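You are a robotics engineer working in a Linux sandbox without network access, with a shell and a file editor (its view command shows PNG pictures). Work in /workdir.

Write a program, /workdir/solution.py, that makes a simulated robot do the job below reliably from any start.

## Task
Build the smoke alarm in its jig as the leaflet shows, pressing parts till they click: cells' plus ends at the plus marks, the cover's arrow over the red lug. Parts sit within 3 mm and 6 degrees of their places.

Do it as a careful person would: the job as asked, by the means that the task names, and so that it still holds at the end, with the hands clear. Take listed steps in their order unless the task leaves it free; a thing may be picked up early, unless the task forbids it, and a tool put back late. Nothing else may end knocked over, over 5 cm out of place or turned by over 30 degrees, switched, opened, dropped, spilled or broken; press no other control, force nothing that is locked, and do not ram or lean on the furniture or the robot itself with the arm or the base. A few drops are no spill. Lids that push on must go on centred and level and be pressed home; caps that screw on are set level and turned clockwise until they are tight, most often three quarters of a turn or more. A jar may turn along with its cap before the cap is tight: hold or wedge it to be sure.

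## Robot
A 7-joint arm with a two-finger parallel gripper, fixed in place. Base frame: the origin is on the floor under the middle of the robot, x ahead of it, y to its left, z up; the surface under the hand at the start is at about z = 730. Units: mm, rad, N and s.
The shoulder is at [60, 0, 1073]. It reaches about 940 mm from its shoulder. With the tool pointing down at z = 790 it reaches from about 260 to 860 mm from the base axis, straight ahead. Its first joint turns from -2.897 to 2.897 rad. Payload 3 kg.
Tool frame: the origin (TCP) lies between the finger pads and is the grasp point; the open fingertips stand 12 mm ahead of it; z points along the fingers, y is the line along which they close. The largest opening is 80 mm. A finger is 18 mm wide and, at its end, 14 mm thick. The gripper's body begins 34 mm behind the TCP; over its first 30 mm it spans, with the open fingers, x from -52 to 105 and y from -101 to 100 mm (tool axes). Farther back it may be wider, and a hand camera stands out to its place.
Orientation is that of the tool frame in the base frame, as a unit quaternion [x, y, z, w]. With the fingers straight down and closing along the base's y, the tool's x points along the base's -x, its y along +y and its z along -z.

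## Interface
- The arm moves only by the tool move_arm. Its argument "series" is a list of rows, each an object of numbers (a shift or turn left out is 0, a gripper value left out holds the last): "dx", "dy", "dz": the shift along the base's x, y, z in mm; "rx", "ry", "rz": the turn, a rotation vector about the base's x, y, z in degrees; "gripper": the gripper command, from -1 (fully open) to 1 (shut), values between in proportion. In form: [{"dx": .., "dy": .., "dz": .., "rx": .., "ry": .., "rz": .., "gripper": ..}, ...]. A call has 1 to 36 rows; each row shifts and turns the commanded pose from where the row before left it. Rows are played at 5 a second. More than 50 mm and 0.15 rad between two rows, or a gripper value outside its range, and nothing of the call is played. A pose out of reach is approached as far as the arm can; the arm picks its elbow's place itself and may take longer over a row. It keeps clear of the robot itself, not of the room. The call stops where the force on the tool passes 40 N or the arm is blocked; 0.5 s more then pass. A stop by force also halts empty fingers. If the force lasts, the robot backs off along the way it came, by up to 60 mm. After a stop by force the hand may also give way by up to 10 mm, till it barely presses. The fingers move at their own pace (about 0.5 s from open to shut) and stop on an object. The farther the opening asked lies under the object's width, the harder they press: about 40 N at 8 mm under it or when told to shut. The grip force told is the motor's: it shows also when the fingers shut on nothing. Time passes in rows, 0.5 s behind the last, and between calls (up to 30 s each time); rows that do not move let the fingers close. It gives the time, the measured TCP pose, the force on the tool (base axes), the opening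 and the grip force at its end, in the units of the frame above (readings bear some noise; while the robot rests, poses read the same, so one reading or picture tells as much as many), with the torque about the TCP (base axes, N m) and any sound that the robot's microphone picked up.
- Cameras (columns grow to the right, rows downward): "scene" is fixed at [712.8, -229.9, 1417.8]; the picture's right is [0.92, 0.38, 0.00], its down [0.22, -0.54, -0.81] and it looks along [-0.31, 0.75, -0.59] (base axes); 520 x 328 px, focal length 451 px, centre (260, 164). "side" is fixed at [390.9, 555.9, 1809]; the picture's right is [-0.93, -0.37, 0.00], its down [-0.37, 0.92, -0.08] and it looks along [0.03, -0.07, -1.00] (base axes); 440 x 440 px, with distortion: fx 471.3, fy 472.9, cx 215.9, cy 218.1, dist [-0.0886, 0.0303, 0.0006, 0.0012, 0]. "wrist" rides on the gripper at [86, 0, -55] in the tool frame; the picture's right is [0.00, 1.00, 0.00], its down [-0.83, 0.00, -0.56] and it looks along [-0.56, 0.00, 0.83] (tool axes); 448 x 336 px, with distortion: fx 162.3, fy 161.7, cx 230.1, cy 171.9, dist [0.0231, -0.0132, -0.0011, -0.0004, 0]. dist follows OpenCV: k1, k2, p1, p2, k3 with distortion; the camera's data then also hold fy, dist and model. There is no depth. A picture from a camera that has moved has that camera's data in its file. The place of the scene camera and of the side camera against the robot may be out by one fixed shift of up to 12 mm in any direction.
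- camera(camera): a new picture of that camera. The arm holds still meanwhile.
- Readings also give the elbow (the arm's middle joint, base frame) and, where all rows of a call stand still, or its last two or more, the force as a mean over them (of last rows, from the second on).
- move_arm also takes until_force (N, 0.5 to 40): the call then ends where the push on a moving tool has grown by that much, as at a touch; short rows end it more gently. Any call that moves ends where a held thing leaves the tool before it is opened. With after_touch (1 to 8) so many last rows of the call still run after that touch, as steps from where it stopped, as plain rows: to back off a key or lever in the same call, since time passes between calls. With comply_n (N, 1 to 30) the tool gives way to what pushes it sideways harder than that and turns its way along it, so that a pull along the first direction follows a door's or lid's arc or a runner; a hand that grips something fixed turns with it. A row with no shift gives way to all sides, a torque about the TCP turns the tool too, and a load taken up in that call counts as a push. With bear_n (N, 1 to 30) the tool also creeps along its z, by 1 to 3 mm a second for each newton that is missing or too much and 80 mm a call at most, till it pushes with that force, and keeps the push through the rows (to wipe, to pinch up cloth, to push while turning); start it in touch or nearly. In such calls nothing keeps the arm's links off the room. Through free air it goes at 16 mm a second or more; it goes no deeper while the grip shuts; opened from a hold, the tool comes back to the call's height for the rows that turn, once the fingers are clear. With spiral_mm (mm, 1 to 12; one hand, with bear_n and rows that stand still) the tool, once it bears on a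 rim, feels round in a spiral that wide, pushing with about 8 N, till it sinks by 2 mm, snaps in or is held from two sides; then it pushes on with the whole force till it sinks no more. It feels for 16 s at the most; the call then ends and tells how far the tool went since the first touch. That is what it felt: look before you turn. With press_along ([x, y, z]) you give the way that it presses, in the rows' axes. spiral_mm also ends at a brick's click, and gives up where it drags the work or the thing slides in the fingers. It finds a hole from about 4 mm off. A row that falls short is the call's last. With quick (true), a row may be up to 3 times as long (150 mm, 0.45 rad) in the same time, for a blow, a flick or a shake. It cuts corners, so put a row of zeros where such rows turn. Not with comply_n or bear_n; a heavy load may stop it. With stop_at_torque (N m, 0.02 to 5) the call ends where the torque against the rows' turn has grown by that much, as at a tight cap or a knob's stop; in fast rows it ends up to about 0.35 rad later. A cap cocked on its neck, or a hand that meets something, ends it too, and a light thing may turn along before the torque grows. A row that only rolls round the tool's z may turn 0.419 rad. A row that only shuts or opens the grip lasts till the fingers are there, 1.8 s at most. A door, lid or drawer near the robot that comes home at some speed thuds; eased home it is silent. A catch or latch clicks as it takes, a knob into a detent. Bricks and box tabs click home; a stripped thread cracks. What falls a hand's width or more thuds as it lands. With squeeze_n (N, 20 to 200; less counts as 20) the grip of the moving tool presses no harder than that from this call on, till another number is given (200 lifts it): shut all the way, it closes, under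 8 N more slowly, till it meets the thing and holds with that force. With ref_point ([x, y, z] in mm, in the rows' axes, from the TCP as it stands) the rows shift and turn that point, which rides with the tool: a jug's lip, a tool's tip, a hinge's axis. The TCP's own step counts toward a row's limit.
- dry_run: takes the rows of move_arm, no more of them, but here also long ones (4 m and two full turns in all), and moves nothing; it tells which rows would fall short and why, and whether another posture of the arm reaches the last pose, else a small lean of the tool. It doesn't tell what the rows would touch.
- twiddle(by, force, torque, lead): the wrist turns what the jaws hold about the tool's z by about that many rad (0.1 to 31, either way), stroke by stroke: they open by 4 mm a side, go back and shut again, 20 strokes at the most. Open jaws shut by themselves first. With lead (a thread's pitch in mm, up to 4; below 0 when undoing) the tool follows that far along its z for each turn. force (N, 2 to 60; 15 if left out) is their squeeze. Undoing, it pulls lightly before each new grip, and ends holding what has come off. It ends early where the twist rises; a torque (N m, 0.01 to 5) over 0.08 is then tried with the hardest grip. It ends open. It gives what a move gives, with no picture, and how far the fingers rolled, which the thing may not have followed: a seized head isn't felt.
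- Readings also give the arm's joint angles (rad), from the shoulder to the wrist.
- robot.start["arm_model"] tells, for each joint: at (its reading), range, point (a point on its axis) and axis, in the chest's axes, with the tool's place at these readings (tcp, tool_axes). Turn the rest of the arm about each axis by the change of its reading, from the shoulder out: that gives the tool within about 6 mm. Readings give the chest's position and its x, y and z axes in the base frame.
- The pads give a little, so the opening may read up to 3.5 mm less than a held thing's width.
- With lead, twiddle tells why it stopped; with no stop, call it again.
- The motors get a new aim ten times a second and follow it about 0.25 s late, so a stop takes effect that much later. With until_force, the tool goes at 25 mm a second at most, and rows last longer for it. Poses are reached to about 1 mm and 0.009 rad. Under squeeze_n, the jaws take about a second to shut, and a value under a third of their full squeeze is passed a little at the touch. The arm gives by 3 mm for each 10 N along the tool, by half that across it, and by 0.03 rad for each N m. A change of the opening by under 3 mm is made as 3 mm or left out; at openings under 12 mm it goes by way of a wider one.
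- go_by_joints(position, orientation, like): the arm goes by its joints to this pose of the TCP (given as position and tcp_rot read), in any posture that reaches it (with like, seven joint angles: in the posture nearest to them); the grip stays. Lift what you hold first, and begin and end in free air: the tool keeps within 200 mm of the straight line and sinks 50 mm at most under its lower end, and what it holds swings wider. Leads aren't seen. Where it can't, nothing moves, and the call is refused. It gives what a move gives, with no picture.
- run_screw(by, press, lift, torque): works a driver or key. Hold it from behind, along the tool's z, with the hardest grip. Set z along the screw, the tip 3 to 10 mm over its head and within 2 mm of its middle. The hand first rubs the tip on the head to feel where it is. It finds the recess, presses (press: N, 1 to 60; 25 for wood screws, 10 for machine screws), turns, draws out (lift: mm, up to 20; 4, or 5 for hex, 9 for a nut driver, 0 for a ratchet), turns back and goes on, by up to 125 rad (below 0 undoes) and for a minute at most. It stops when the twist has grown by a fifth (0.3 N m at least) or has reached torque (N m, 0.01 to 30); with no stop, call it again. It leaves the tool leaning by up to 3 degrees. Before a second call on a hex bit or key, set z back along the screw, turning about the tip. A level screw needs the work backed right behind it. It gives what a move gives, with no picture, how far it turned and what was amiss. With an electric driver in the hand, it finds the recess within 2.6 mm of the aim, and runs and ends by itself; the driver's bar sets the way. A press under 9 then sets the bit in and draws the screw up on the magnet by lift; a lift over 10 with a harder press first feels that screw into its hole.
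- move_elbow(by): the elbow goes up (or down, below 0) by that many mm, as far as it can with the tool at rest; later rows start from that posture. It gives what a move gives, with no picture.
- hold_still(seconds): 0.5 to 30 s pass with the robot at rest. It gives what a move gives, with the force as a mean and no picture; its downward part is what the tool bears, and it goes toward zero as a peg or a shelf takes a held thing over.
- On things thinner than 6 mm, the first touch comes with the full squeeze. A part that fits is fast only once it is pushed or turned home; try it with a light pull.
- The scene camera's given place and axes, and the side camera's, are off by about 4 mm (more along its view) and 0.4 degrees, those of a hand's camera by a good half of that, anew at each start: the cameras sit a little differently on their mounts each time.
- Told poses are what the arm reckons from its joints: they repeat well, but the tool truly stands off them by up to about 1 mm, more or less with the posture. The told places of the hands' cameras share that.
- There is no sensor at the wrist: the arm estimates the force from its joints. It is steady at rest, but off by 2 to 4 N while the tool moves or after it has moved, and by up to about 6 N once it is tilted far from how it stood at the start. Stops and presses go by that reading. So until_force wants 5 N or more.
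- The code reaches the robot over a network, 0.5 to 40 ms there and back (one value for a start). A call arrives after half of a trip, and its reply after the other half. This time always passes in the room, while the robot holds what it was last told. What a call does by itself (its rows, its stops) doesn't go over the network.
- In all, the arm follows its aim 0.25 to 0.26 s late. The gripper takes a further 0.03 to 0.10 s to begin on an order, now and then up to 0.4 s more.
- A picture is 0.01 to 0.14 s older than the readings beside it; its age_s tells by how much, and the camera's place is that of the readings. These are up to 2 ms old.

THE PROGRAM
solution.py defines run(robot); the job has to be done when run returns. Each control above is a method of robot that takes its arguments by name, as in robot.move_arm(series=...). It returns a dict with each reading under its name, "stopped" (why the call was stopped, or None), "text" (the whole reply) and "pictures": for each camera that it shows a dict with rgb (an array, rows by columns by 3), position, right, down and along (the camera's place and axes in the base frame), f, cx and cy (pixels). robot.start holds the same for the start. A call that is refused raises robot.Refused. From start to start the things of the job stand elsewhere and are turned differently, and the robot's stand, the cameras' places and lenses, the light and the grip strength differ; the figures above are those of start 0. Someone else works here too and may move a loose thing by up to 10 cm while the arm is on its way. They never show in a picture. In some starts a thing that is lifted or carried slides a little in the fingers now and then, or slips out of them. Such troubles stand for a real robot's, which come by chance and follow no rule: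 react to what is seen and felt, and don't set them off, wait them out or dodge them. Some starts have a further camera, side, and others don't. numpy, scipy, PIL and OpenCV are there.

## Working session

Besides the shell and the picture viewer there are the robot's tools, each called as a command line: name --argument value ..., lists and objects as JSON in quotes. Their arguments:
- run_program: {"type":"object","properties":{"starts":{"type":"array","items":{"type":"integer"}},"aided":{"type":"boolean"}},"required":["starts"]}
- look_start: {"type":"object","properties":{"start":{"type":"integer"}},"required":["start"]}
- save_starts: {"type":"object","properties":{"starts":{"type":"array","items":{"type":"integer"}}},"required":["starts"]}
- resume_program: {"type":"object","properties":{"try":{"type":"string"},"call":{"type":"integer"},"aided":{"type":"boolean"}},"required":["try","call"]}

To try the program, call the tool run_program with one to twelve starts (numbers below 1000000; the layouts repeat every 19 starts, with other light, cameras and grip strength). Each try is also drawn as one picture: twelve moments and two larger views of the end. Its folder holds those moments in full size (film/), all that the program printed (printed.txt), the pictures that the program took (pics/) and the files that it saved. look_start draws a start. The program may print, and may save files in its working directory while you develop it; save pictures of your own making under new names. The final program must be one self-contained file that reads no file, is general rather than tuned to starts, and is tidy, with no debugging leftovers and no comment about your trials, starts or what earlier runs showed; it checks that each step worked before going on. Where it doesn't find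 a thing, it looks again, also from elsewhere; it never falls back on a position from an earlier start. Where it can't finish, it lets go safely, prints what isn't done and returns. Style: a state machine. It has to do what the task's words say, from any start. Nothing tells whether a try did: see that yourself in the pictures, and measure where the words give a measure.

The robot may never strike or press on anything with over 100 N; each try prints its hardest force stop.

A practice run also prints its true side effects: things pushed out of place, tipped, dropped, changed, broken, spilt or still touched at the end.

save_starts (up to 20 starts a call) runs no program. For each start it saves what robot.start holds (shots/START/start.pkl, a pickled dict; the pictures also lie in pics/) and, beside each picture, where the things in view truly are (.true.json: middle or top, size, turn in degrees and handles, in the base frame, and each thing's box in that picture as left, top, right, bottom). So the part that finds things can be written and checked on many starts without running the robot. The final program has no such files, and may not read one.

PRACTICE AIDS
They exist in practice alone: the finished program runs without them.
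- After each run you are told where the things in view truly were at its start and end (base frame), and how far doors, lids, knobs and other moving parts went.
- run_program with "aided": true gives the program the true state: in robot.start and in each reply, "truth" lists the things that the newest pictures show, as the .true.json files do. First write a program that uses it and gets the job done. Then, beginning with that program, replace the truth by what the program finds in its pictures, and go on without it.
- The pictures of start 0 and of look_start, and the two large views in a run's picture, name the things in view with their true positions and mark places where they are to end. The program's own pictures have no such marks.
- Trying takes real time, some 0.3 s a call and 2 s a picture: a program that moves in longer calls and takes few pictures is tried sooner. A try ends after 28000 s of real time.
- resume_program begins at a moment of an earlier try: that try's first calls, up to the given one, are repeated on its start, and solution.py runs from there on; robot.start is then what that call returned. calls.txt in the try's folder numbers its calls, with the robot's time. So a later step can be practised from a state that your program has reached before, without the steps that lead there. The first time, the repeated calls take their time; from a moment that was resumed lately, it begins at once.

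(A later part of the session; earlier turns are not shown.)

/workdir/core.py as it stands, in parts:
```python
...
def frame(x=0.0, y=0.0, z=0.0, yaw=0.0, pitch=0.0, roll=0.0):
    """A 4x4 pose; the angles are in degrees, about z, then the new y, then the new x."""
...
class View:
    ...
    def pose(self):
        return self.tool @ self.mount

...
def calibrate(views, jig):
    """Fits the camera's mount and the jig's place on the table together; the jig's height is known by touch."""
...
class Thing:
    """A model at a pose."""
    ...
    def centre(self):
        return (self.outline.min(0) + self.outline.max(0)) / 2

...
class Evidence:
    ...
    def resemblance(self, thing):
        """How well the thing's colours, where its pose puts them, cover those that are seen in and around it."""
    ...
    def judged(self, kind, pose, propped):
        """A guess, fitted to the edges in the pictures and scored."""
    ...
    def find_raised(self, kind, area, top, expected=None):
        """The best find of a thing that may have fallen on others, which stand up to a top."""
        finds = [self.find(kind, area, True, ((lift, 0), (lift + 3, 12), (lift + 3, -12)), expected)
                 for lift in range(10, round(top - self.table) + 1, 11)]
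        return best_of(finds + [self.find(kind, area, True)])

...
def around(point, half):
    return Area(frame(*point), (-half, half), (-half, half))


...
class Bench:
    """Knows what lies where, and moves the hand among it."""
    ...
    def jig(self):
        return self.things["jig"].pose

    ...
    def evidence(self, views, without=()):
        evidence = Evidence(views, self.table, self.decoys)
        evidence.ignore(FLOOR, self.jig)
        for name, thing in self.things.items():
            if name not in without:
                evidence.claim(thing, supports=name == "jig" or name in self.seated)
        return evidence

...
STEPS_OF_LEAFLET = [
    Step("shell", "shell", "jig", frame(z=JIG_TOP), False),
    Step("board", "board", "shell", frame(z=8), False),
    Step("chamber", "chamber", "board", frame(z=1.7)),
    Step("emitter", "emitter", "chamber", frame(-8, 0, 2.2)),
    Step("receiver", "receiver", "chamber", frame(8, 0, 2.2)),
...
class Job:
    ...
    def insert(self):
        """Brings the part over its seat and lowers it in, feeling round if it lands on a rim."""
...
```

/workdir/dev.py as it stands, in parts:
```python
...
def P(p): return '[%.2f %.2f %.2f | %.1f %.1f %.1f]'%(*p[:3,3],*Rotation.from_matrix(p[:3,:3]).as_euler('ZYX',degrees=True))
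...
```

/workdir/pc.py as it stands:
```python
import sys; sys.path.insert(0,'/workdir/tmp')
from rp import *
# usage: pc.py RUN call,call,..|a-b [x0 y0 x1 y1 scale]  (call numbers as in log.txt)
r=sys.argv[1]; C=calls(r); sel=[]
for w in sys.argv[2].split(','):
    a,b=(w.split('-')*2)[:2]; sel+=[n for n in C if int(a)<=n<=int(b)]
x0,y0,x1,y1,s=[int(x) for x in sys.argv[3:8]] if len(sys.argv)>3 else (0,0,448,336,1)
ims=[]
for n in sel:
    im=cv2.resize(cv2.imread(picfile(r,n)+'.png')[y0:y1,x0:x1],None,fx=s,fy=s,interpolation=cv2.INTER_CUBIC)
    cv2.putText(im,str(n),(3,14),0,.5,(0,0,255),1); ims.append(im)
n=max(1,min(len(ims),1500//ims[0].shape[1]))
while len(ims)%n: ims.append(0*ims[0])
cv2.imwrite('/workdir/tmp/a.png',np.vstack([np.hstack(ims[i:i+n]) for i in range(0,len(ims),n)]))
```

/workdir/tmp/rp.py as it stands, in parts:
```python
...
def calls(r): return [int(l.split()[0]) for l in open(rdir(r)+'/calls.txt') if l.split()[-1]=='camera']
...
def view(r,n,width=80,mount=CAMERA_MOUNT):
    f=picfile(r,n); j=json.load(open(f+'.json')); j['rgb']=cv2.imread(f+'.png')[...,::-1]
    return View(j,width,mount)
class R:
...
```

run_program --starts '[87,88,89,90,91,92,93,94,95,96]'

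```text
start 87: the program ran to its end; ended at 1152 s after 836 calls; force stops 0; side effects: none; picture: runs/038_start87/film.png
truly, at the start (base frame, mm): alarm shell middle [310.0, 713.0, 738.0], turned -42.0 degrees; green circuit board middle [226.0, 513.0, 747.0], turned 50.0 degrees; insect screen middle [639.0, 182.0, 743.0], turned -163.0 degrees; black sensor chamber middle [181.0, 654.0, 735.0], turned -41.0 degrees; orange emitter middle [617.0, 296.0, 734.0], turned -108.0 degrees; purple receiver middle [532.0, 600.0, 734.0], turned 160.0 degrees; brass horn middle [395.0, 620.0, 738.0], turned -159.0 degrees; blue radio module middle [321.0, 484.0, 736.0], turned 58.0 degrees; red light pipe middle [292.0, 437.0, 736.0], turned 101.0 degrees; grey chamber lid middle [502.0, 324.0, 736.0], turned 62.0 degrees; purple cell middle [137.0, 609.0, 737.0], turned 18.0 degrees; purple cell middle [168.0, 562.0, 744.0], turned -130.0 degrees; alarm cover middle [710.0, 351.0, 752.0], turned -43.0 degrees; teal test button middle [424.0, 295.0, 736.0], turned 107.0 degrees; yellow dust cap middle [625.0, 458.0, 744.0], turned 170.0 degrees; leaflet middle [657.0, 671.0, 863.0], turned -45.0 degrees
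truly, at the end (base frame, mm): alarm shell middle [477.0, 491.0, 748.0], turned -45.0 degrees; green circuit board middle [479.0, 495.0, 757.0], turned -45.0 degrees; insect screen middle [479.0, 495.0, 763.0], turned -120.0 degrees; black sensor chamber middle [479.0, 495.0, 755.0], turned -45.0 degrees; orange emitter middle [474.0, 500.0, 761.0], turned -45.0 degrees; purple receiver middle [485.0, 489.0, 761.0], turned -45.0 degrees; brass horn middle [452.0, 528.0, 758.0], turned -171.0 degrees; blue radio module middle [503.0, 455.0, 760.0], turned -45.0 degrees; red light pipe middle [437.0, 509.0, 761.0], turned -4.0 degrees; grey chamber lid middle [480.0, 496.0, 780.0], turned 65.0 degrees; purple cell middle [137.0, 609.0, 737.0], turned 18.0 degrees; purple cell middle [168.0, 562.0, 744.0], turned -130.0 degrees; alarm cover middle [710.0, 351.0, 752.0], turned -43.0 degrees; teal test button middle [424.0, 295.0, 736.0], turned 107.0 degrees; yellow dust cap middle [625.0, 458.0, 744.0], turned 170.0 degrees; leaflet middle [657.0, 671.0, 863.0], turned -45.0 degrees
shell: seated
board: seated
chamber: seated
emitter: seated
receiver: seated
pipe: seated
radio: seated
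horn: seated
screen: seated
lid: it slipped out of the fingers
lid: there is no room to take it
lid: there is no room to take it
lid: there is no room to take it
lid: there is no room to take it
lid: there is no room to take it
lid: there is no room to take it
lid: there is no room to take it
not done: lid
not done: first cell
not done: second cell
not done: cover
not done: button
not done: cap

start 88: the program ran to its end; ended at 1148 s after 939 calls; force stops 0; side effects: none; picture: runs/038_start88/film.png
truly, at the start (base frame, mm): alarm shell middle [265.0, 719.0, 738.0], turned -42.0 degrees; green circuit board middle [218.0, 563.0, 748.0], turned 151.0 degrees; insect screen middle [411.0, 232.0, 743.0], turned 25.0 degrees; black sensor chamber middle [313.0, 423.0, 735.0], turned 1.0 degrees; orange emitter middle [561.0, 510.0, 734.0], turned 68.0 degrees; purple receiver middle [350.0, 373.0, 734.0], turned -135.0 degrees; brass horn middle [205.0, 411.0, 738.0], turned -60.0 degrees; blue radio module middle [343.0, 320.0, 736.0], turned 140.0 degrees; red light pipe middle [253.0, 349.0, 736.0], turned -36.0 degrees; grey chamber lid middle [402.0, 342.0, 736.0], turned -103.0 degrees; purple cell middle [87.0, 612.0, 737.0], turned -39.0 degrees; purple cell middle [137.0, 483.0, 737.0], turned 70.0 degrees; alarm cover middle [595.0, 377.0, 752.0], turned 135.0 degrees; teal test button middle [259.0, 456.0, 736.0], turned -58.0 degrees; yellow dust cap middle [525.0, 199.0, 744.0], turned -94.0 degrees; blue plug middle [617.0, 66.0, 737.0], turned 45.0 degrees
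truly, at the end (base frame, mm): alarm shell middle [407.0, 492.0, 748.0], turned -45.0 degrees; green circuit board middle [410.0, 496.0, 757.0], turned -44.0 degrees; insect screen middle [411.0, 496.0, 763.0], turned 55.0 degrees; black sensor chamber middle [410.0, 496.0, 755.0], turned -44.0 degrees; orange emitter middle [405.0, 501.0, 761.0], turned 135.0 degrees; purple receiver middle [416.0, 490.0, 761.0], turned 136.0 degrees; brass horn middle [383.0, 529.0, 758.0], turned -92.0 degrees; blue radio module middle [435.0, 456.0, 760.0], turned 136.0 degrees; red light pipe middle [368.0, 509.0, 761.0], turned 131.0 degrees; grey chamber lid middle [411.0, 496.0, 779.0], turned -80.0 degrees; purple cell middle [377.0, 462.0, 750.0], turned -45.0 degrees; purple cell middle [443.0, 529.0, 750.0], turned -45.0 degrees; alarm cover middle [410.0, 495.0, 769.0], turned -45.0 degrees; teal test button middle [429.0, 449.0, 783.0], turned -73.0 degrees; yellow dust cap middle [410.0, 495.0, 791.0], turned -61.0 degrees; leaflet middle [586.0, 671.0, 863.0], turned -45.0 degrees
shell: seated
board: seated
chamber: seated
emitter: seated
receiver: seated
pipe: seated
radio: seated
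horn: seated
screen: seated
lid: seated
first cell: seated
second cell: seated
cover: seated
button: seated
cap: seated

start 89: the program ran to its end; ended at 1120 s after 896 calls; force stops 1, the hardest at 40 N; side effects: none; picture: runs/038_start89/film.png
truly, at the start (base frame, mm): alarm shell middle [303.0, 657.0, 738.0], turned 132.0 degrees; green circuit board middle [192.0, 578.0, 750.0], turned -50.0 degrees; insect screen middle [287.0, 488.0, 743.0], turned -144.0 degrees; black sensor chamber middle [321.0, 364.0, 735.0], turned -135.0 degrees; orange emitter middle [646.0, 156.0, 734.0], turned 9.0 degrees; purple receiver middle [355.0, 277.0, 734.0], turned 1.0 degrees; brass horn middle [556.0, 520.0, 738.0], turned -153.0 degrees; blue radio module middle [502.0, 564.0, 736.0], turned 6.0 degrees; red light pipe middle [396.0, 264.0, 736.0], turned 68.0 degrees; grey chamber lid middle [779.0, 316.0, 736.0], turned 73.0 degrees; purple cell middle [112.0, 571.0, 737.0], turned 173.0 degrees; purple cell middle [242.0, 431.0, 737.0], turned 54.0 degrees; alarm cover middle [629.0, 345.0, 752.0], turned 131.0 degrees; teal test button middle [603.0, 115.0, 736.0], turned 168.0 degrees; yellow dust cap middle [505.0, 203.0, 744.0], turned 138.0 degrees
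truly, at the end (base frame, mm): alarm shell middle [442.0, 456.0, 748.0], turned -45.0 degrees; green circuit board middle [446.0, 459.0, 757.0], turned -45.0 degrees; insect screen middle [446.0, 459.0, 763.0], turned -152.0 degrees; black sensor chamber middle [446.0, 459.0, 755.0], turned -45.0 degrees; orange emitter middle [441.0, 465.0, 761.0], turned -46.0 degrees; purple receiver middle [452.0, 454.0, 761.0], turned -46.0 degrees; brass horn middle [419.0, 493.0, 758.0], turned -119.0 degrees; blue radio module middle [470.0, 420.0, 760.0], turned 134.0 degrees; red light pipe middle [404.0, 473.0, 761.0], turned 48.0 degrees; grey chamber lid middle [446.0, 459.0, 779.0], turned 3.0 degrees; purple cell middle [479.0, 493.0, 750.0], turned -45.0 degrees; alarm cover middle [446.0, 459.0, 769.0], turned -46.0 degrees; teal test button middle [463.0, 412.0, 783.0], turned -165.0 degrees; yellow dust cap middle [446.0, 459.0, 791.0], turned 156.0 degrees; leaflet middle [621.0, 635.0, 863.0], turned -45.0 degrees
shell: seated
board: seated
chamber: seated
emitter: seated
receiver: seated
pipe: seated
radio: seated
horn: seated
screen: seated
lid: seated
first cell: seated
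second cell: seated
cover: seated
button: seated
cap: seated

start 90: the program ran to its end; ended at 1379 s after 1119 calls; force stops 0; side effects: none; picture: runs/038_start90/film.png
truly, at the start (base frame, mm): alarm shell middle [246.0, 726.0, 738.0], turned -48.0 degrees; green circuit board middle [128.0, 647.0, 748.0], turned -58.0 degrees; insect screen middle [572.0, 174.0, 743.0], turned -116.0 degrees; black sensor chamber middle [392.0, 645.0, 735.0], turned 124.0 degrees; orange emitter middle [233.0, 570.0, 734.0], turned -44.0 degrees; purple receiver middle [528.0, 106.0, 734.0], turned -106.0 degrees; brass horn middle [286.0, 456.0, 738.0], turned 139.0 degrees; blue radio module middle [69.0, 569.0, 736.0], turned -40.0 degrees; red light pipe middle [454.0, 303.0, 736.0], turned -88.0 degrees; grey chamber lid middle [331.0, 353.0, 736.0], turned 83.0 degrees; purple cell middle [32.0, 548.0, 737.0], turned 144.0 degrees; purple cell middle [219.0, 493.0, 737.0], turned 32.0 degrees; alarm cover middle [561.0, 397.0, 752.0], turned -30.0 degrees; teal test button middle [526.0, 210.0, 736.0], turned -40.0 degrees; yellow dust cap middle [692.0, 318.0, 744.0], turned 54.0 degrees; blue plug middle [617.0, 66.0, 737.0], turned 45.0 degrees
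truly, at the end (base frame, mm): alarm shell middle [407.0, 491.0, 748.0], turned -45.0 degrees; green circuit board middle [412.0, 495.0, 757.0], turned -45.0 degrees; insect screen middle [411.0, 495.0, 763.0], turned -75.0 degrees; black sensor chamber middle [412.0, 495.0, 755.0], turned -45.0 degrees; orange emitter middle [406.0, 501.0, 761.0], turned -45.0 degrees; purple receiver middle [417.0, 489.0, 761.0], turned -45.0 degrees; brass horn middle [384.0, 528.0, 758.0], turned 124.0 degrees; blue radio module middle [436.0, 455.0, 760.0], turned -45.0 degrees; red light pipe middle [369.0, 509.0, 761.0], turned 179.0 degrees; grey chamber lid middle [411.0, 495.0, 779.0], turned 93.0 degrees; purple cell middle [444.0, 528.0, 750.0], turned -45.0 degrees; purple cell middle [378.0, 462.0, 750.0], turned -45.0 degrees; alarm cover middle [411.0, 495.0, 769.0], turned -44.0 degrees; teal test button middle [430.0, 449.0, 783.0], turned -13.0 degrees; yellow dust cap middle [411.0, 495.0, 791.0], turned -156.0 degrees; leaflet middle [575.0, 670.0, 863.0], turned -45.0 degrees
shell: seated
board: seated
chamber: seated
emitter: seated
receiver: seated
pipe: seated
radio: seated
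horn: seated
screen: seated
lid: seated
first cell: seated
second cell: it slipped out of the fingers
second cell: it slipped out of the fingers
second cell: seated
cover: it does not go into its seat
cover: seated
button: seated
cap: seated

start 91: the program ran to its end; ended at 1239 s after 960 calls; force stops 0; side effects: none; picture: runs/038_start91/film.png
truly, at the start (base frame, mm): alarm shell middle [332.0, 630.0, 738.0], turned 160.0 degrees; green circuit board middle [403.0, 447.0, 745.0], turned -145.0 degrees; insect screen middle [480.0, 233.0, 743.0], turned -51.0 degrees; black sensor chamber middle [397.0, 293.0, 735.0], turned -174.0 degrees; orange emitter middle [787.0, 211.0, 734.0], turned 43.0 degrees; purple receiver middle [509.0, 181.0, 734.0], turned -19.0 degrees; brass horn middle [486.0, 519.0, 738.0], turned 51.0 degrees; blue radio module middle [421.0, 198.0, 736.0], turned 69.0 degrees; red light pipe middle [685.0, 390.0, 736.0], turned 55.0 degrees; grey chamber lid middle [635.0, 71.0, 736.0], turned 156.0 degrees; purple cell middle [172.0, 494.0, 737.0], turned -169.0 degrees; purple cell middle [260.0, 361.0, 737.0], turned 131.0 degrees; alarm cover middle [711.0, 277.0, 752.0], turned -44.0 degrees; teal test button middle [689.0, 148.0, 736.0], turned 47.0 degrees; yellow dust cap middle [579.0, 123.0, 744.0], turned -41.0 degrees
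truly, at the end (base frame, mm): alarm shell middle [513.0, 385.0, 748.0], turned -45.0 degrees; green circuit board middle [517.0, 388.0, 757.0], turned -46.0 degrees; insect screen middle [517.0, 388.0, 763.0], turned -29.0 degrees; black sensor chamber middle [517.0, 388.0, 755.0], turned -46.0 degrees; orange emitter middle [512.0, 394.0, 761.0], turned 135.0 degrees; purple receiver middle [522.0, 382.0, 761.0], turned 134.0 degrees; brass horn middle [490.0, 422.0, 758.0], turned 50.0 degrees; red light pipe middle [475.0, 403.0, 761.0], turned -130.0 degrees; grey chamber lid middle [517.0, 388.0, 779.0], turned 165.0 degrees; purple cell middle [483.0, 355.0, 750.0], turned -46.0 degrees; purple cell middle [550.0, 421.0, 750.0], turned -46.0 degrees; alarm cover middle [517.0, 388.0, 769.0], turned -45.0 degrees; teal test button middle [535.0, 341.0, 783.0], turned 74.0 degrees; yellow dust cap middle [517.0, 388.0, 791.0], turned -5.0 degrees; leaflet middle [692.0, 565.0, 863.0], turned -45.0 degrees
shell: it has moved
shell: seated
board: seated
chamber: seated
emitter: seated
receiver: seated
pipe: seated
radio: seated
horn: seated
screen: seated
lid: seated
first cell: seated
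second cell: seated
cover: seated
button: seated
cap: seated

start 92: the program ran to its end; ended at 1130 s after 904 calls; force stops 0; side effects: none; picture: runs/038_start92/film.png
truly, at the start (base frame, mm): alarm shell middle [308.0, 691.0, 738.0], turned -138.0 degrees; green circuit board middle [137.0, 595.0, 748.0], turned -46.0 degrees; insect screen middle [337.0, 325.0, 743.0], turned 154.0 degrees; black sensor chamber middle [240.0, 532.0, 735.0], turned -48.0 degrees; orange emitter middle [500.0, 355.0, 734.0], turned -111.0 degrees; purple receiver middle [431.0, 144.0, 734.0], turned -68.0 degrees; brass horn middle [131.0, 467.0, 738.0], turned 10.0 degrees; blue radio module middle [233.0, 383.0, 736.0], turned -118.0 degrees; red light pipe middle [254.0, 312.0, 736.0], turned 133.0 degrees; grey chamber lid middle [432.0, 314.0, 736.0], turned -41.0 degrees; purple cell middle [20.0, 536.0, 737.0], turned 174.0 degrees; purple cell middle [189.0, 452.0, 737.0], turned 24.0 degrees; alarm cover middle [576.0, 225.0, 752.0], turned 139.0 degrees; teal test button middle [435.0, 195.0, 736.0], turned 30.0 degrees; yellow dust cap middle [485.0, 97.0, 744.0], turned 57.0 degrees; red plug middle [632.0, 82.0, 737.0], turned 45.0 degrees
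truly, at the end (base frame, mm): alarm shell middle [370.0, 456.0, 748.0], turned -45.0 degrees; green circuit board middle [374.0, 459.0, 757.0], turned -44.0 degrees; insect screen middle [374.0, 459.0, 763.0], turned 167.0 degrees; black sensor chamber middle [374.0, 459.0, 755.0], turned -44.0 degrees; orange emitter middle [368.0, 464.0, 761.0], turned -44.0 degrees; purple receiver middle [379.0, 453.0, 761.0], turned -44.0 degrees; brass horn middle [345.0, 492.0, 758.0], turned -27.0 degrees; blue radio module middle [398.0, 419.0, 760.0], turned 137.0 degrees; red light pipe middle [331.0, 472.0, 761.0], turned 8.0 degrees; grey chamber lid middle [374.0, 459.0, 779.0], turned -15.0 degrees; purple cell middle [341.0, 426.0, 750.0], turned -45.0 degrees; purple cell middle [407.0, 493.0, 750.0], turned -45.0 degrees; alarm cover middle [374.0, 459.0, 769.0], turned -44.0 degrees; teal test button middle [392.0, 413.0, 783.0], turned 44.0 degrees; yellow dust cap middle [374.0, 459.0, 791.0], turned 111.0 degrees; leaflet middle [634.0, 544.0, 863.0], turned -42.0 degrees
shell: seated
board: seated
chamber: seated
emitter: seated
receiver: seated
pipe: seated
radio: seated
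horn: seated
screen: seated
lid: seated
first cell: seated
second cell: seated
cover: seated
button: seated
cap: seated

start 93: the program ran to its end; ended at 1135 s after 916 calls; force stops 0; side effects: none; picture: runs/038_start93/film.png
truly, at the start (base frame, mm): alarm shell middle [260.0, 707.0, 738.0], turned -120.0 degrees; green circuit board middle [183.0, 591.0, 750.0], turned -45.0 degrees; insect screen middle [420.0, 605.0, 743.0], turned -125.0 degrees; black sensor chamber middle [283.0, 392.0, 735.0], turned 76.0 degrees; orange emitter middle [176.0, 504.0, 734.0], turned -12.0 degrees; purple receiver middle [307.0, 459.0, 734.0], turned 132.0 degrees; brass horn middle [372.0, 640.0, 738.0], turned 81.0 degrees; blue radio module middle [85.0, 620.0, 736.0], turned 128.0 degrees; red light pipe middle [363.0, 243.0, 736.0], turned -170.0 degrees; grey chamber lid middle [499.0, 263.0, 736.0], turned -95.0 degrees; purple cell middle [240.0, 480.0, 737.0], turned -73.0 degrees; purple cell middle [211.0, 428.0, 737.0], turned 132.0 degrees; alarm cover middle [601.0, 346.0, 752.0], turned -144.0 degrees; teal test button middle [417.0, 358.0, 736.0], turned -69.0 degrees; yellow dust cap middle [326.0, 319.0, 744.0], turned 56.0 degrees
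truly, at the end (base frame, mm): alarm shell middle [407.0, 491.0, 748.0], turned -45.0 degrees; green circuit board middle [411.0, 495.0, 757.0], turned -45.0 degrees; insect screen middle [412.0, 495.0, 763.0], turned -109.0 degrees; black sensor chamber middle [411.0, 495.0, 755.0], turned -44.0 degrees; orange emitter middle [406.0, 501.0, 761.0], turned -44.0 degrees; purple receiver middle [417.0, 489.0, 761.0], turned 135.0 degrees; brass horn middle [384.0, 528.0, 758.0], turned 69.0 degrees; blue radio module middle [435.0, 455.0, 760.0], turned 135.0 degrees; red light pipe middle [369.0, 509.0, 761.0], turned 3.0 degrees; grey chamber lid middle [412.0, 495.0, 779.0], turned -68.0 degrees; purple cell middle [444.0, 528.0, 750.0], turned -45.0 degrees; purple cell middle [378.0, 462.0, 750.0], turned -44.0 degrees; alarm cover middle [411.0, 495.0, 769.0], turned -44.0 degrees; teal test button middle [430.0, 449.0, 783.0], turned -62.0 degrees; yellow dust cap middle [411.0, 495.0, 791.0], turned 69.0 degrees; leaflet middle [569.0, 686.0, 863.0], turned -45.0 degrees
shell: seated
board: seated
chamber: seated
emitter: seated
receiver: seated
pipe: seated
radio: seated
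horn: seated
screen: seated
lid: seated
first cell: seated
second cell: seated
cover: seated
button: seated
cap: seated

start 94: the program ran to its end; ended at 1222 s after 985 calls; force stops 0; side effects: none; picture: runs/038_start94/film.png
truly, at the start (base frame, mm): alarm shell middle [404.0, 656.0, 738.0], turned -46.0 degrees; green circuit board middle [386.0, 444.0, 739.0], turned -28.0 degrees; insect screen middle [451.0, 234.0, 743.0], turned -135.0 degrees; black sensor chamber middle [516.0, 608.0, 735.0], turned -124.0 degrees; orange emitter middle [479.0, 566.0, 734.0], turned 108.0 degrees; purple receiver middle [479.0, 275.0, 734.0], turned -99.0 degrees; brass horn middle [524.0, 241.0, 738.0], turned -140.0 degrees; blue radio module middle [419.0, 306.0, 736.0], turned -75.0 degrees; red light pipe middle [554.0, 292.0, 736.0], turned 94.0 degrees; grey chamber lid middle [609.0, 239.0, 736.0], turned -57.0 degrees; purple cell middle [287.0, 486.0, 740.0], turned 16.0 degrees; purple cell middle [315.0, 385.0, 737.0], turned 41.0 degrees; alarm cover middle [733.0, 295.0, 752.0], turned -43.0 degrees; teal test button middle [759.0, 102.0, 736.0], turned -163.0 degrees; yellow dust cap middle [695.0, 149.0, 744.0], turned 156.0 degrees
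truly, at the end (base frame, mm): alarm shell middle [548.0, 421.0, 748.0], turned -45.0 degrees; green circuit board middle [552.0, 425.0, 757.0], turned -45.0 degrees; insect screen middle [553.0, 425.0, 763.0], turned -105.0 degrees; black sensor chamber middle [552.0, 425.0, 755.0], turned -45.0 degrees; orange emitter middle [546.0, 430.0, 761.0], turned 135.0 degrees; purple receiver middle [558.0, 419.0, 761.0], turned 135.0 degrees; brass horn middle [524.0, 458.0, 758.0], turned -110.0 degrees; blue radio module middle [576.0, 385.0, 760.0], turned -46.0 degrees; red light pipe middle [509.0, 438.0, 761.0], turned 121.0 degrees; grey chamber lid middle [553.0, 425.0, 779.0], turned -35.0 degrees; purple cell middle [585.0, 458.0, 750.0], turned -45.0 degrees; purple cell middle [519.0, 391.0, 750.0], turned -45.0 degrees; alarm cover middle [552.0, 424.0, 769.0], turned -44.0 degrees; teal test button middle [571.0, 378.0, 783.0], turned -132.0 degrees; yellow dust cap middle [552.0, 424.0, 791.0], turned -177.0 degrees; leaflet middle [727.0, 600.0, 863.0], turned -45.0 degrees
shell: seated
board: seated
chamber: seated
emitter: seated
receiver: seated
pipe: seated
radio: seated
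horn: seated
screen: seated
lid: seated
first cell: seated
second cell: seated
cover: seated
button: seated
cap: seated

start 95: the program ran to its end; ended at 1296 s after 1011 calls; force stops 0; side effects: none; picture: runs/038_start95/film.png
truly, at the start (base frame, mm): alarm shell middle [305.0, 734.0, 738.0], turned -50.0 degrees; green circuit board middle [236.0, 602.0, 751.0], turned -32.0 degrees; insect screen middle [418.0, 370.0, 743.0], turned -153.0 degrees; black sensor chamber middle [418.0, 656.0, 735.0], turned -132.0 degrees; orange emitter middle [549.0, 446.0, 734.0], turned -132.0 degrees; purple receiver middle [580.0, 290.0, 734.0], turned 63.0 degrees; brass horn middle [459.0, 310.0, 738.0], turned 171.0 degrees; blue radio module middle [368.0, 332.0, 736.0], turned 152.0 degrees; red light pipe middle [458.0, 421.0, 736.0], turned -145.0 degrees; grey chamber lid middle [307.0, 509.0, 736.0], turned 129.0 degrees; purple cell middle [88.0, 638.0, 737.0], turned 143.0 degrees; purple cell middle [147.0, 527.0, 737.0], turned 156.0 degrees; alarm cover middle [682.0, 364.0, 752.0], turned 59.0 degrees; teal test button middle [512.0, 407.0, 736.0], turned 26.0 degrees; yellow dust cap middle [345.0, 431.0, 744.0], turned -58.0 degrees
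truly, at the end (base frame, mm): alarm shell middle [443.0, 527.0, 748.0], turned -45.0 degrees; green circuit board middle [446.0, 531.0, 757.0], turned -45.0 degrees; insect screen middle [447.0, 532.0, 763.0], turned -136.0 degrees; black sensor chamber middle [446.0, 531.0, 755.0], turned -45.0 degrees; orange emitter middle [441.0, 537.0, 761.0], turned 135.0 degrees; purple receiver middle [452.0, 526.0, 761.0], turned -45.0 degrees; brass horn middle [419.0, 565.0, 758.0], turned 171.0 degrees; blue radio module middle [470.0, 491.0, 760.0], turned 133.0 degrees; red light pipe middle [403.0, 545.0, 761.0], turned 167.0 degrees; grey chamber lid middle [447.0, 532.0, 779.0], turned 125.0 degrees; purple cell middle [413.0, 497.0, 750.0], turned -45.0 degrees; purple cell middle [480.0, 563.0, 750.0], turned -45.0 degrees; alarm cover middle [446.0, 530.0, 769.0], turned -45.0 degrees; teal test button middle [465.0, 484.0, 783.0], turned 26.0 degrees; yellow dust cap middle [446.0, 530.0, 791.0], turned -61.0 degrees; leaflet middle [621.0, 706.0, 863.0], turned -45.0 degrees
shell: seated
board: seated
chamber: it slipped out of the fingers
chamber: seated
emitter: seated
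receiver: seated
pipe: seated
radio: seated
horn: seated
screen: seated
lid: seated
first cell: seated
second cell: seated
cover: seated
button: seated
cap: seated

start 96: the program ran to its end; ended at 1220 s after 923 calls; force stops 0; side effects: none; picture: runs/038_start96/film.png
truly, at the start (base frame, mm): alarm shell middle [343.0, 582.0, 738.0], turned -132.0 degrees; green circuit board middle [272.0, 491.0, 750.0], turned -45.0 degrees; insect screen middle [525.0, 161.0, 743.0], turned -118.0 degrees; black sensor chamber middle [161.0, 485.0, 735.0], turned -134.0 degrees; orange emitter middle [387.0, 377.0, 734.0], turned -72.0 degrees; purple receiver middle [522.0, 264.0, 734.0], turned -147.0 degrees; brass horn middle [585.0, 240.0, 738.0], turned 58.0 degrees; blue radio module middle [188.0, 548.0, 736.0], turned 124.0 degrees; red light pipe middle [537.0, 489.0, 736.0], turned -9.0 degrees; grey chamber lid middle [395.0, 288.0, 736.0], turned -154.0 degrees; purple cell middle [191.0, 419.0, 741.0], turned 53.0 degrees; purple cell middle [218.0, 385.0, 741.0], turned 87.0 degrees; alarm cover middle [757.0, 254.0, 752.0], turned -43.0 degrees; teal test button middle [362.0, 452.0, 736.0], turned 18.0 degrees; yellow dust cap middle [665.0, 112.0, 744.0], turned 148.0 degrees; leaflet middle [621.0, 611.0, 863.0], turned -50.0 degrees
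truly, at the end (base frame, mm): alarm shell middle [514.0, 385.0, 748.0], turned -45.0 degrees; green circuit board middle [518.0, 389.0, 757.0], turned -45.0 degrees; insect screen middle [518.0, 388.0, 763.0], turned -86.0 degrees; black sensor chamber middle [518.0, 389.0, 755.0], turned -47.0 degrees; purple receiver middle [523.0, 383.0, 761.0], turned 134.0 degrees; brass horn middle [490.0, 422.0, 758.0], turned 80.0 degrees; blue radio module middle [542.0, 349.0, 760.0], turned 135.0 degrees; red light pipe middle [475.0, 403.0, 761.0], turned -61.0 degrees; purple cell middle [484.0, 356.0, 750.0], turned -45.0 degrees; purple cell middle [551.0, 422.0, 750.0], turned -45.0 degrees; alarm cover middle [517.0, 389.0, 769.0], turned -44.0 degrees; teal test button middle [536.0, 342.0, 783.0], turned 1.0 degrees; yellow dust cap middle [517.0, 389.0, 791.0], turned 177.0 degrees; leaflet middle [621.0, 611.0, 863.0], turned -50.0 degrees
shell: seated
board: seated
chamber: seated
emitter: seated
receiver: it has moved
receiver: seated
pipe: seated
radio: seated
horn: seated
screen: seated
lid: seated
first cell: seated
second cell: seated
cover: seated
button: seated
cap: seated
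```

```bash
cd /workdir; cp solution.py tmp/solution_038.py; for r in runs/038_*; do echo $r $(grep -c snap $r/sounds.txt) "$(grep -v snap $r/sounds.txt | tr '\n' ';' | cut -c1-200)"; done; cat runs/038_start87/sounds.txt; grep -n camera runs/038_start87/calls.txt | tail -90 | awk '{printf "%s(%s) ",$1,$2}' | sed 's/[0-9]*://g'; ls runs/038_start87
```

```text
runs/038_start87 
runs/038_start88 
runs/038_start89 
runs/038_start90 
runs/038_start91 
runs/038_start92 
runs/038_start93 
runs/038_start94 
runs/038_start95 
runs/038_start96 
577(730.2) 580(733.7) 598(751.0) 600(755.0) 602(758.4) 604(762.5) 612(769.7) 618(774.8) 621(779.5) 641(801.3) 643(805.2) 645(807.7) 647(811.9) 655(819.2) 661(824.1) 669(835.4) 671(839.4) 673(843.5) 675(850.4) 677(854.4) 679(858.5) 681(863.3) 683(867.8) 685(872.4) 690(886.4) 692(888.3) 694(890.0) 696(891.7) 698(894.9) 700(896.6) 702(898.3) 704(900.1) 706(910.9) 708(915.2) 710(919.8) 715(931.8) 717(933.5) 719(935.2) 721(937.0) 723(940.1) 725(942.0) 727(943.9) 729(945.6) 731(956.4) 733(960.8) 735(965.1) 740(976.8) 742(978.5) 744(980.4) 746(982.1) 748(985.2) 750(987.0) 752(988.7) 754(990.4) 756(1000.9) 758(1005.3) 760(1009.6) 765(1021.9) 767(1023.6) 769(1025.3) 771(1027.2) 773(1030.3) 775(1032.2) 777(1034.1) 779(1035.8) 781(1045.8) 783(1050.2) 785(1054.5) 790(1065.9) 792(1067.6) 794(1069.3) 796(1071.0) 798(1074.2) 800(1075.9) 802(1077.6) 804(1079.5) 806(1089.6) 808(1094.0) 810(1098.3) 815(1109.9) 817(1111.6) 819(1113.4) 821(1115.2) 823(1118.4) 825(1120.3) 827(1122.0) 829(1123.9) 831(1134.8) 833(1139.2) 835(1143.7) calls.txt
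film
film.png
pics
printed.txt
solution.pygrep: runs/038_start87/sounds.txt: No such file or directory
grep: runs/038_start87/sounds.txt: No such file or directory
grep: runs/038_start88/sounds.txt: No such file or directory
grep: runs/038_start88/sounds.txt: No such file or directory
grep: runs/038_start89/sounds.txt: No such file or directory
grep: runs/038_start89/sounds.txt: No such file or directory
grep: runs/038_start90/sounds.txt: No such file or directory
grep: runs/038_start90/sounds.txt: No such file or directory
grep: runs/038_start91/sounds.txt: No such file or directory
grep: runs/038_start91/sounds.txt: No such file or directory
grep: runs/038_start92/sounds.txt: No such file or directory
grep: runs/038_start92/sounds.txt: No such file or directory
grep: runs/038_start93/sounds.txt: No such file or directory
grep: runs/038_start93/sounds.txt: No such file or directory
grep: runs/038_start94/sounds.txt: No such file or directory
grep: runs/038_start94/sounds.txt: No such file or directory
grep: runs/038_start95/sounds.txt: No such file or directory
grep: runs/038_start95/sounds.txt: No such file or directory
grep: runs/038_start96/sounds.txt: No such file or directory
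grep: runs/038_start96/sounds.txt: No such file or directory
cat: runs/038_start87/sounds.txt: No such file or directory
```

```bash
cd /workdir && export OMP_NUM_THREADS=1 && sed -n 655,672p runs/038_start87/calls.txt; ls runs/037_start70 | head; python3 pc.py 038_start87 655,661,669,671,673,675,681,683,685 0 0 448 336 1
```

```text
655 819.2 s camera
656 820.6 s move_arm
657 821.3 s move_arm
658 822.0 s move_arm
659 823.4 s move_arm
660 824.1 s move_arm
661 824.1 s camera
662 825.5 s move_arm
663 828.0 s move_arm
664 828.9 s move_arm
665 829.6 s move_arm
666 831.0 s move_arm
667 831.7 s move_arm
668 835.4 s move_arm
669 835.4 s camera
670 839.4 s move_arm
671 839.4 s camera
672 843.5 s move_arm
calls.txt
clutter16.npz
clutter80.npz
film
film.png
log.txt
pics
printed.txt
solution.py
sounds.txt
```

View /workdir/tmp/a.png

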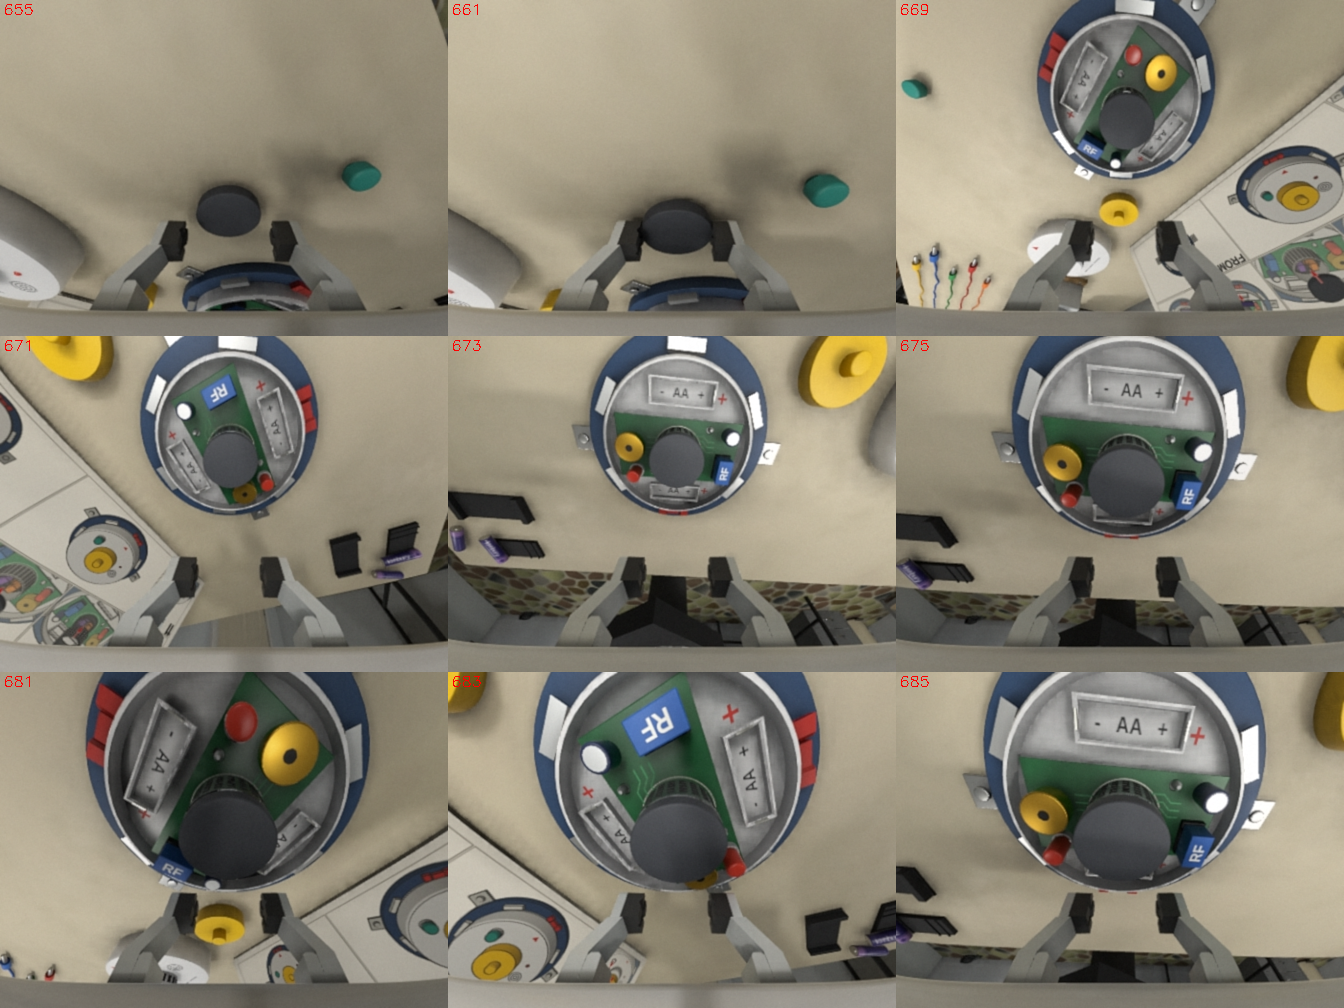

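```bash
cd /workdir && export OMP_NUM_THREADS=1 && cat >> tmp/rp.py <<'E'
def rebuild(r,jigxy,yaw,seated,table=730.0):
    """bench from a run without state files: calibrate on its own pictures, nominal seats"""
    C=calls(r); b=Bench(R())
    for k in range(0,14):
        V=[view(r,n,80) for n in C[k:k+6]]
        if all(abs(v.tool[2,3]-V[1].tool[2,3])<3 for v in V[1:5]) and V[1].tool[2,3]<840: break
    b.mount,jig,s=calibrate(V,frame(*jigxy,table,yaw)); print('calib',k,round(s,2),P(jig))
    b.things['jig']=Thing('jig',jig); offs={}
    for st in STEPS_OF_LEAFLET[:seated]:
        b.things[st.name]=Thing(st.kind,b.things[st.base].pose@st.seat); b.seated.add(st.name); offs[st.name]=st.seat.copy()
    return b,offs
E
cat > tmp/t42.py <<'E'
from rp import *
r='038_start87'; b,offs=rebuild(r,(480,495),-45,9)
seat=b.things['screen'].pose@STEPS_OF_LEAFLET[9].seat; print('seat',P(seat))
def show(t): return t and (P(t.pose),round(t.score,2),t.centre.round(1))
ev=b.evidence([view(r,n,40,b.mount) for n in (669,671,673)]); f=ev.find_raised('lid',around(b.jig[:3,3],120),b.work_top); print('search',show(f))
for ns in ((675,677,679),(681,683,685),(706,708,710)):
    ev=b.evidence([view(r,n,40,b.mount) for n in ns]); f=ev.find_raised('lid',around(f.centre,30),b.work_top,f.pose); print(ns,show(f),round(ev.resemblance(f),2))
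    g=ev.judged('lid',seat,True); print('  seat hyp',show(g),round(ev.resemblance(g),2))
E
cd tmp && python3 t42.py
```

```text
calib 2 0.81 [480.53 494.80 730.00 | -44.9 0.0 0.0]
seat [480.53 494.80 772.90 | -44.9 0.0 0.0]
search ('[478.85 495.87 773.92 | -5.7 4.9 1.3]', 0.8, array([479.5, 495.6, 779.9]))
(675, 677, 679) ('[479.14 495.71 774.17 | -5.6 2.1 -0.2]', 0.78, array([479.5, 495.7, 780.1])) 0.91
  seat hyp ('[479.16 495.71 774.16 | -45.1 1.2 -1.3]', 0.77, array([479.4, 495.7, 780.1])) 0.91
(681, 683, 685) ('[479.50 495.94 774.42 | -2.6 1.0 0.4]', 0.68, array([479.6, 495.8, 780.3])) 0.87
  seat hyp ('[479.53 495.77 774.44 | -44.7 0.9 0.5]', 0.68, array([479.6, 495.6, 780.4])) 0.87
(706, 708, 710) ('[479.52 495.57 774.56 | 8.5 -1.3 -0.2]', 0.67, array([479.3, 495.5, 780.5])) 0.9
  seat hyp ('[479.50 495.57 774.53 | -46.4 -1.3 1.5]', 0.67, array([479.3, 495.6, 780.5])) 0.9
```

```bash
cd /workdir && cat > solution.py <<'E'
import sys; sys.path.insert(0,'/workdir')
from harness import run
E
```

```text
(no output)
```

run_program --starts '[87,90]' --aided true

```text
start 87: the program ran to its end; ended at 1981 s after 1454 calls; force stops 0; side effects: none; picture: runs/039_start87/film.png
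truly, at the start (base frame, mm): alarm shell middle [310.0, 713.0, 738.0], turned -42.0 degrees; green circuit board middle [226.0, 513.0, 747.0], turned 50.0 degrees; insect screen middle [639.0, 182.0, 743.0], turned -163.0 degrees; black sensor chamber middle [181.0, 654.0, 735.0], turned -41.0 degrees; orange emitter middle [617.0, 296.0, 734.0], turned -108.0 degrees; purple receiver middle [532.0, 600.0, 734.0], turned 160.0 degrees; brass horn middle [395.0, 620.0, 738.0], turned -159.0 degrees; blue radio module middle [321.0, 484.0, 736.0], turned 58.0 degrees; red light pipe middle [292.0, 437.0, 736.0], turned 101.0 degrees; grey chamber lid middle [502.0, 324.0, 736.0], turned 62.0 degrees; purple cell middle [137.0, 609.0, 737.0], turned 18.0 degrees; purple cell middle [168.0, 562.0, 744.0], turned -130.0 degrees; alarm cover middle [710.0, 351.0, 752.0], turned -43.0 degrees; teal test button middle [424.0, 295.0, 736.0], turned 107.0 degrees; yellow dust cap middle [625.0, 458.0, 744.0], turned 170.0 degrees; leaflet middle [657.0, 671.0, 863.0], turned -45.0 degrees
truly, at the end (base frame, mm): alarm shell middle [477.0, 491.0, 748.0], turned -45.0 degrees; green circuit board middle [480.0, 494.0, 757.0], turned -44.0 degrees; insect screen middle [480.0, 495.0, 763.0], turned -124.0 degrees; black sensor chamber middle [480.0, 494.0, 755.0], turned -45.0 degrees; orange emitter middle [475.0, 499.0, 761.0], turned -45.0 degrees; purple receiver middle [486.0, 489.0, 761.0], turned -43.0 degrees; brass horn middle [452.0, 527.0, 758.0], turned -174.0 degrees; blue radio module middle [505.0, 455.0, 760.0], turned 136.0 degrees; red light pipe middle [437.0, 507.0, 761.0], turned 25.0 degrees; grey chamber lid middle [480.0, 495.0, 779.0], turned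 65.0 degrees; purple cell middle [513.0, 528.0, 750.0], turned -45.0 degrees; purple cell middle [447.0, 461.0, 750.0], turned -45.0 degrees; alarm cover middle [480.0, 494.0, 769.0], turned -44.0 degrees; teal test button middle [500.0, 448.0, 783.0], turned 120.0 degrees; yellow dust cap middle [480.0, 494.0, 791.0], turned 174.0 degrees; leaflet middle [657.0, 671.0, 863.0], turned -45.0 degrees
left 0 jig [480.5 494.8]

start 90: the program ran to its end; ended at 1141 s after 904 calls; force stops 1, the hardest at 40 N; side effects: none; picture: runs/039_start90/film.png
truly, at the start (base frame, mm): alarm shell middle [246.0, 726.0, 738.0], turned -48.0 degrees; green circuit board middle [128.0, 647.0, 748.0], turned -58.0 degrees; insect screen middle [572.0, 174.0, 743.0], turned -116.0 degrees; black sensor chamber middle [392.0, 645.0, 735.0], turned 124.0 degrees; orange emitter middle [233.0, 570.0, 734.0], turned -44.0 degrees; purple receiver middle [528.0, 106.0, 734.0], turned -106.0 degrees; brass horn middle [286.0, 456.0, 738.0], turned 139.0 degrees; blue radio module middle [69.0, 569.0, 736.0], turned -40.0 degrees; red light pipe middle [454.0, 303.0, 736.0], turned -88.0 degrees; grey chamber lid middle [331.0, 353.0, 736.0], turned 83.0 degrees; purple cell middle [32.0, 548.0, 737.0], turned 144.0 degrees; purple cell middle [219.0, 493.0, 737.0], turned 32.0 degrees; alarm cover middle [561.0, 397.0, 752.0], turned -30.0 degrees; teal test button middle [526.0, 210.0, 736.0], turned -40.0 degrees; yellow dust cap middle [692.0, 318.0, 744.0], turned 54.0 degrees; blue plug middle [617.0, 66.0, 737.0], turned 45.0 degrees
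truly, at the end (base frame, mm): alarm shell middle [406.0, 491.0, 748.0], turned -45.0 degrees; green circuit board middle [409.0, 493.0, 757.0], turned -45.0 degrees; insect screen middle [409.0, 494.0, 763.0], turned -76.0 degrees; black sensor chamber middle [409.0, 493.0, 755.0], turned -44.0 degrees; orange emitter middle [404.0, 499.0, 761.0], turned 136.0 degrees; purple receiver middle [415.0, 488.0, 761.0], turned -45.0 degrees; brass horn middle [382.0, 527.0, 758.0], turned 121.0 degrees; blue radio module middle [434.0, 454.0, 760.0], turned -44.0 degrees; red light pipe middle [367.0, 507.0, 761.0], turned -171.0 degrees; grey chamber lid middle [409.0, 494.0, 779.0], turned 93.0 degrees; purple cell middle [443.0, 527.0, 750.0], turned -45.0 degrees; purple cell middle [376.0, 461.0, 750.0], turned -45.0 degrees; alarm cover middle [409.0, 494.0, 769.0], turned -44.0 degrees; teal test button middle [428.0, 448.0, 783.0], turned -14.0 degrees; yellow dust cap middle [409.0, 494.0, 791.0], turned -29.0 degrees; leaflet middle [575.0, 670.0, 863.0], turned -45.0 degrees
left 0 jig [409.9 494.4]
```

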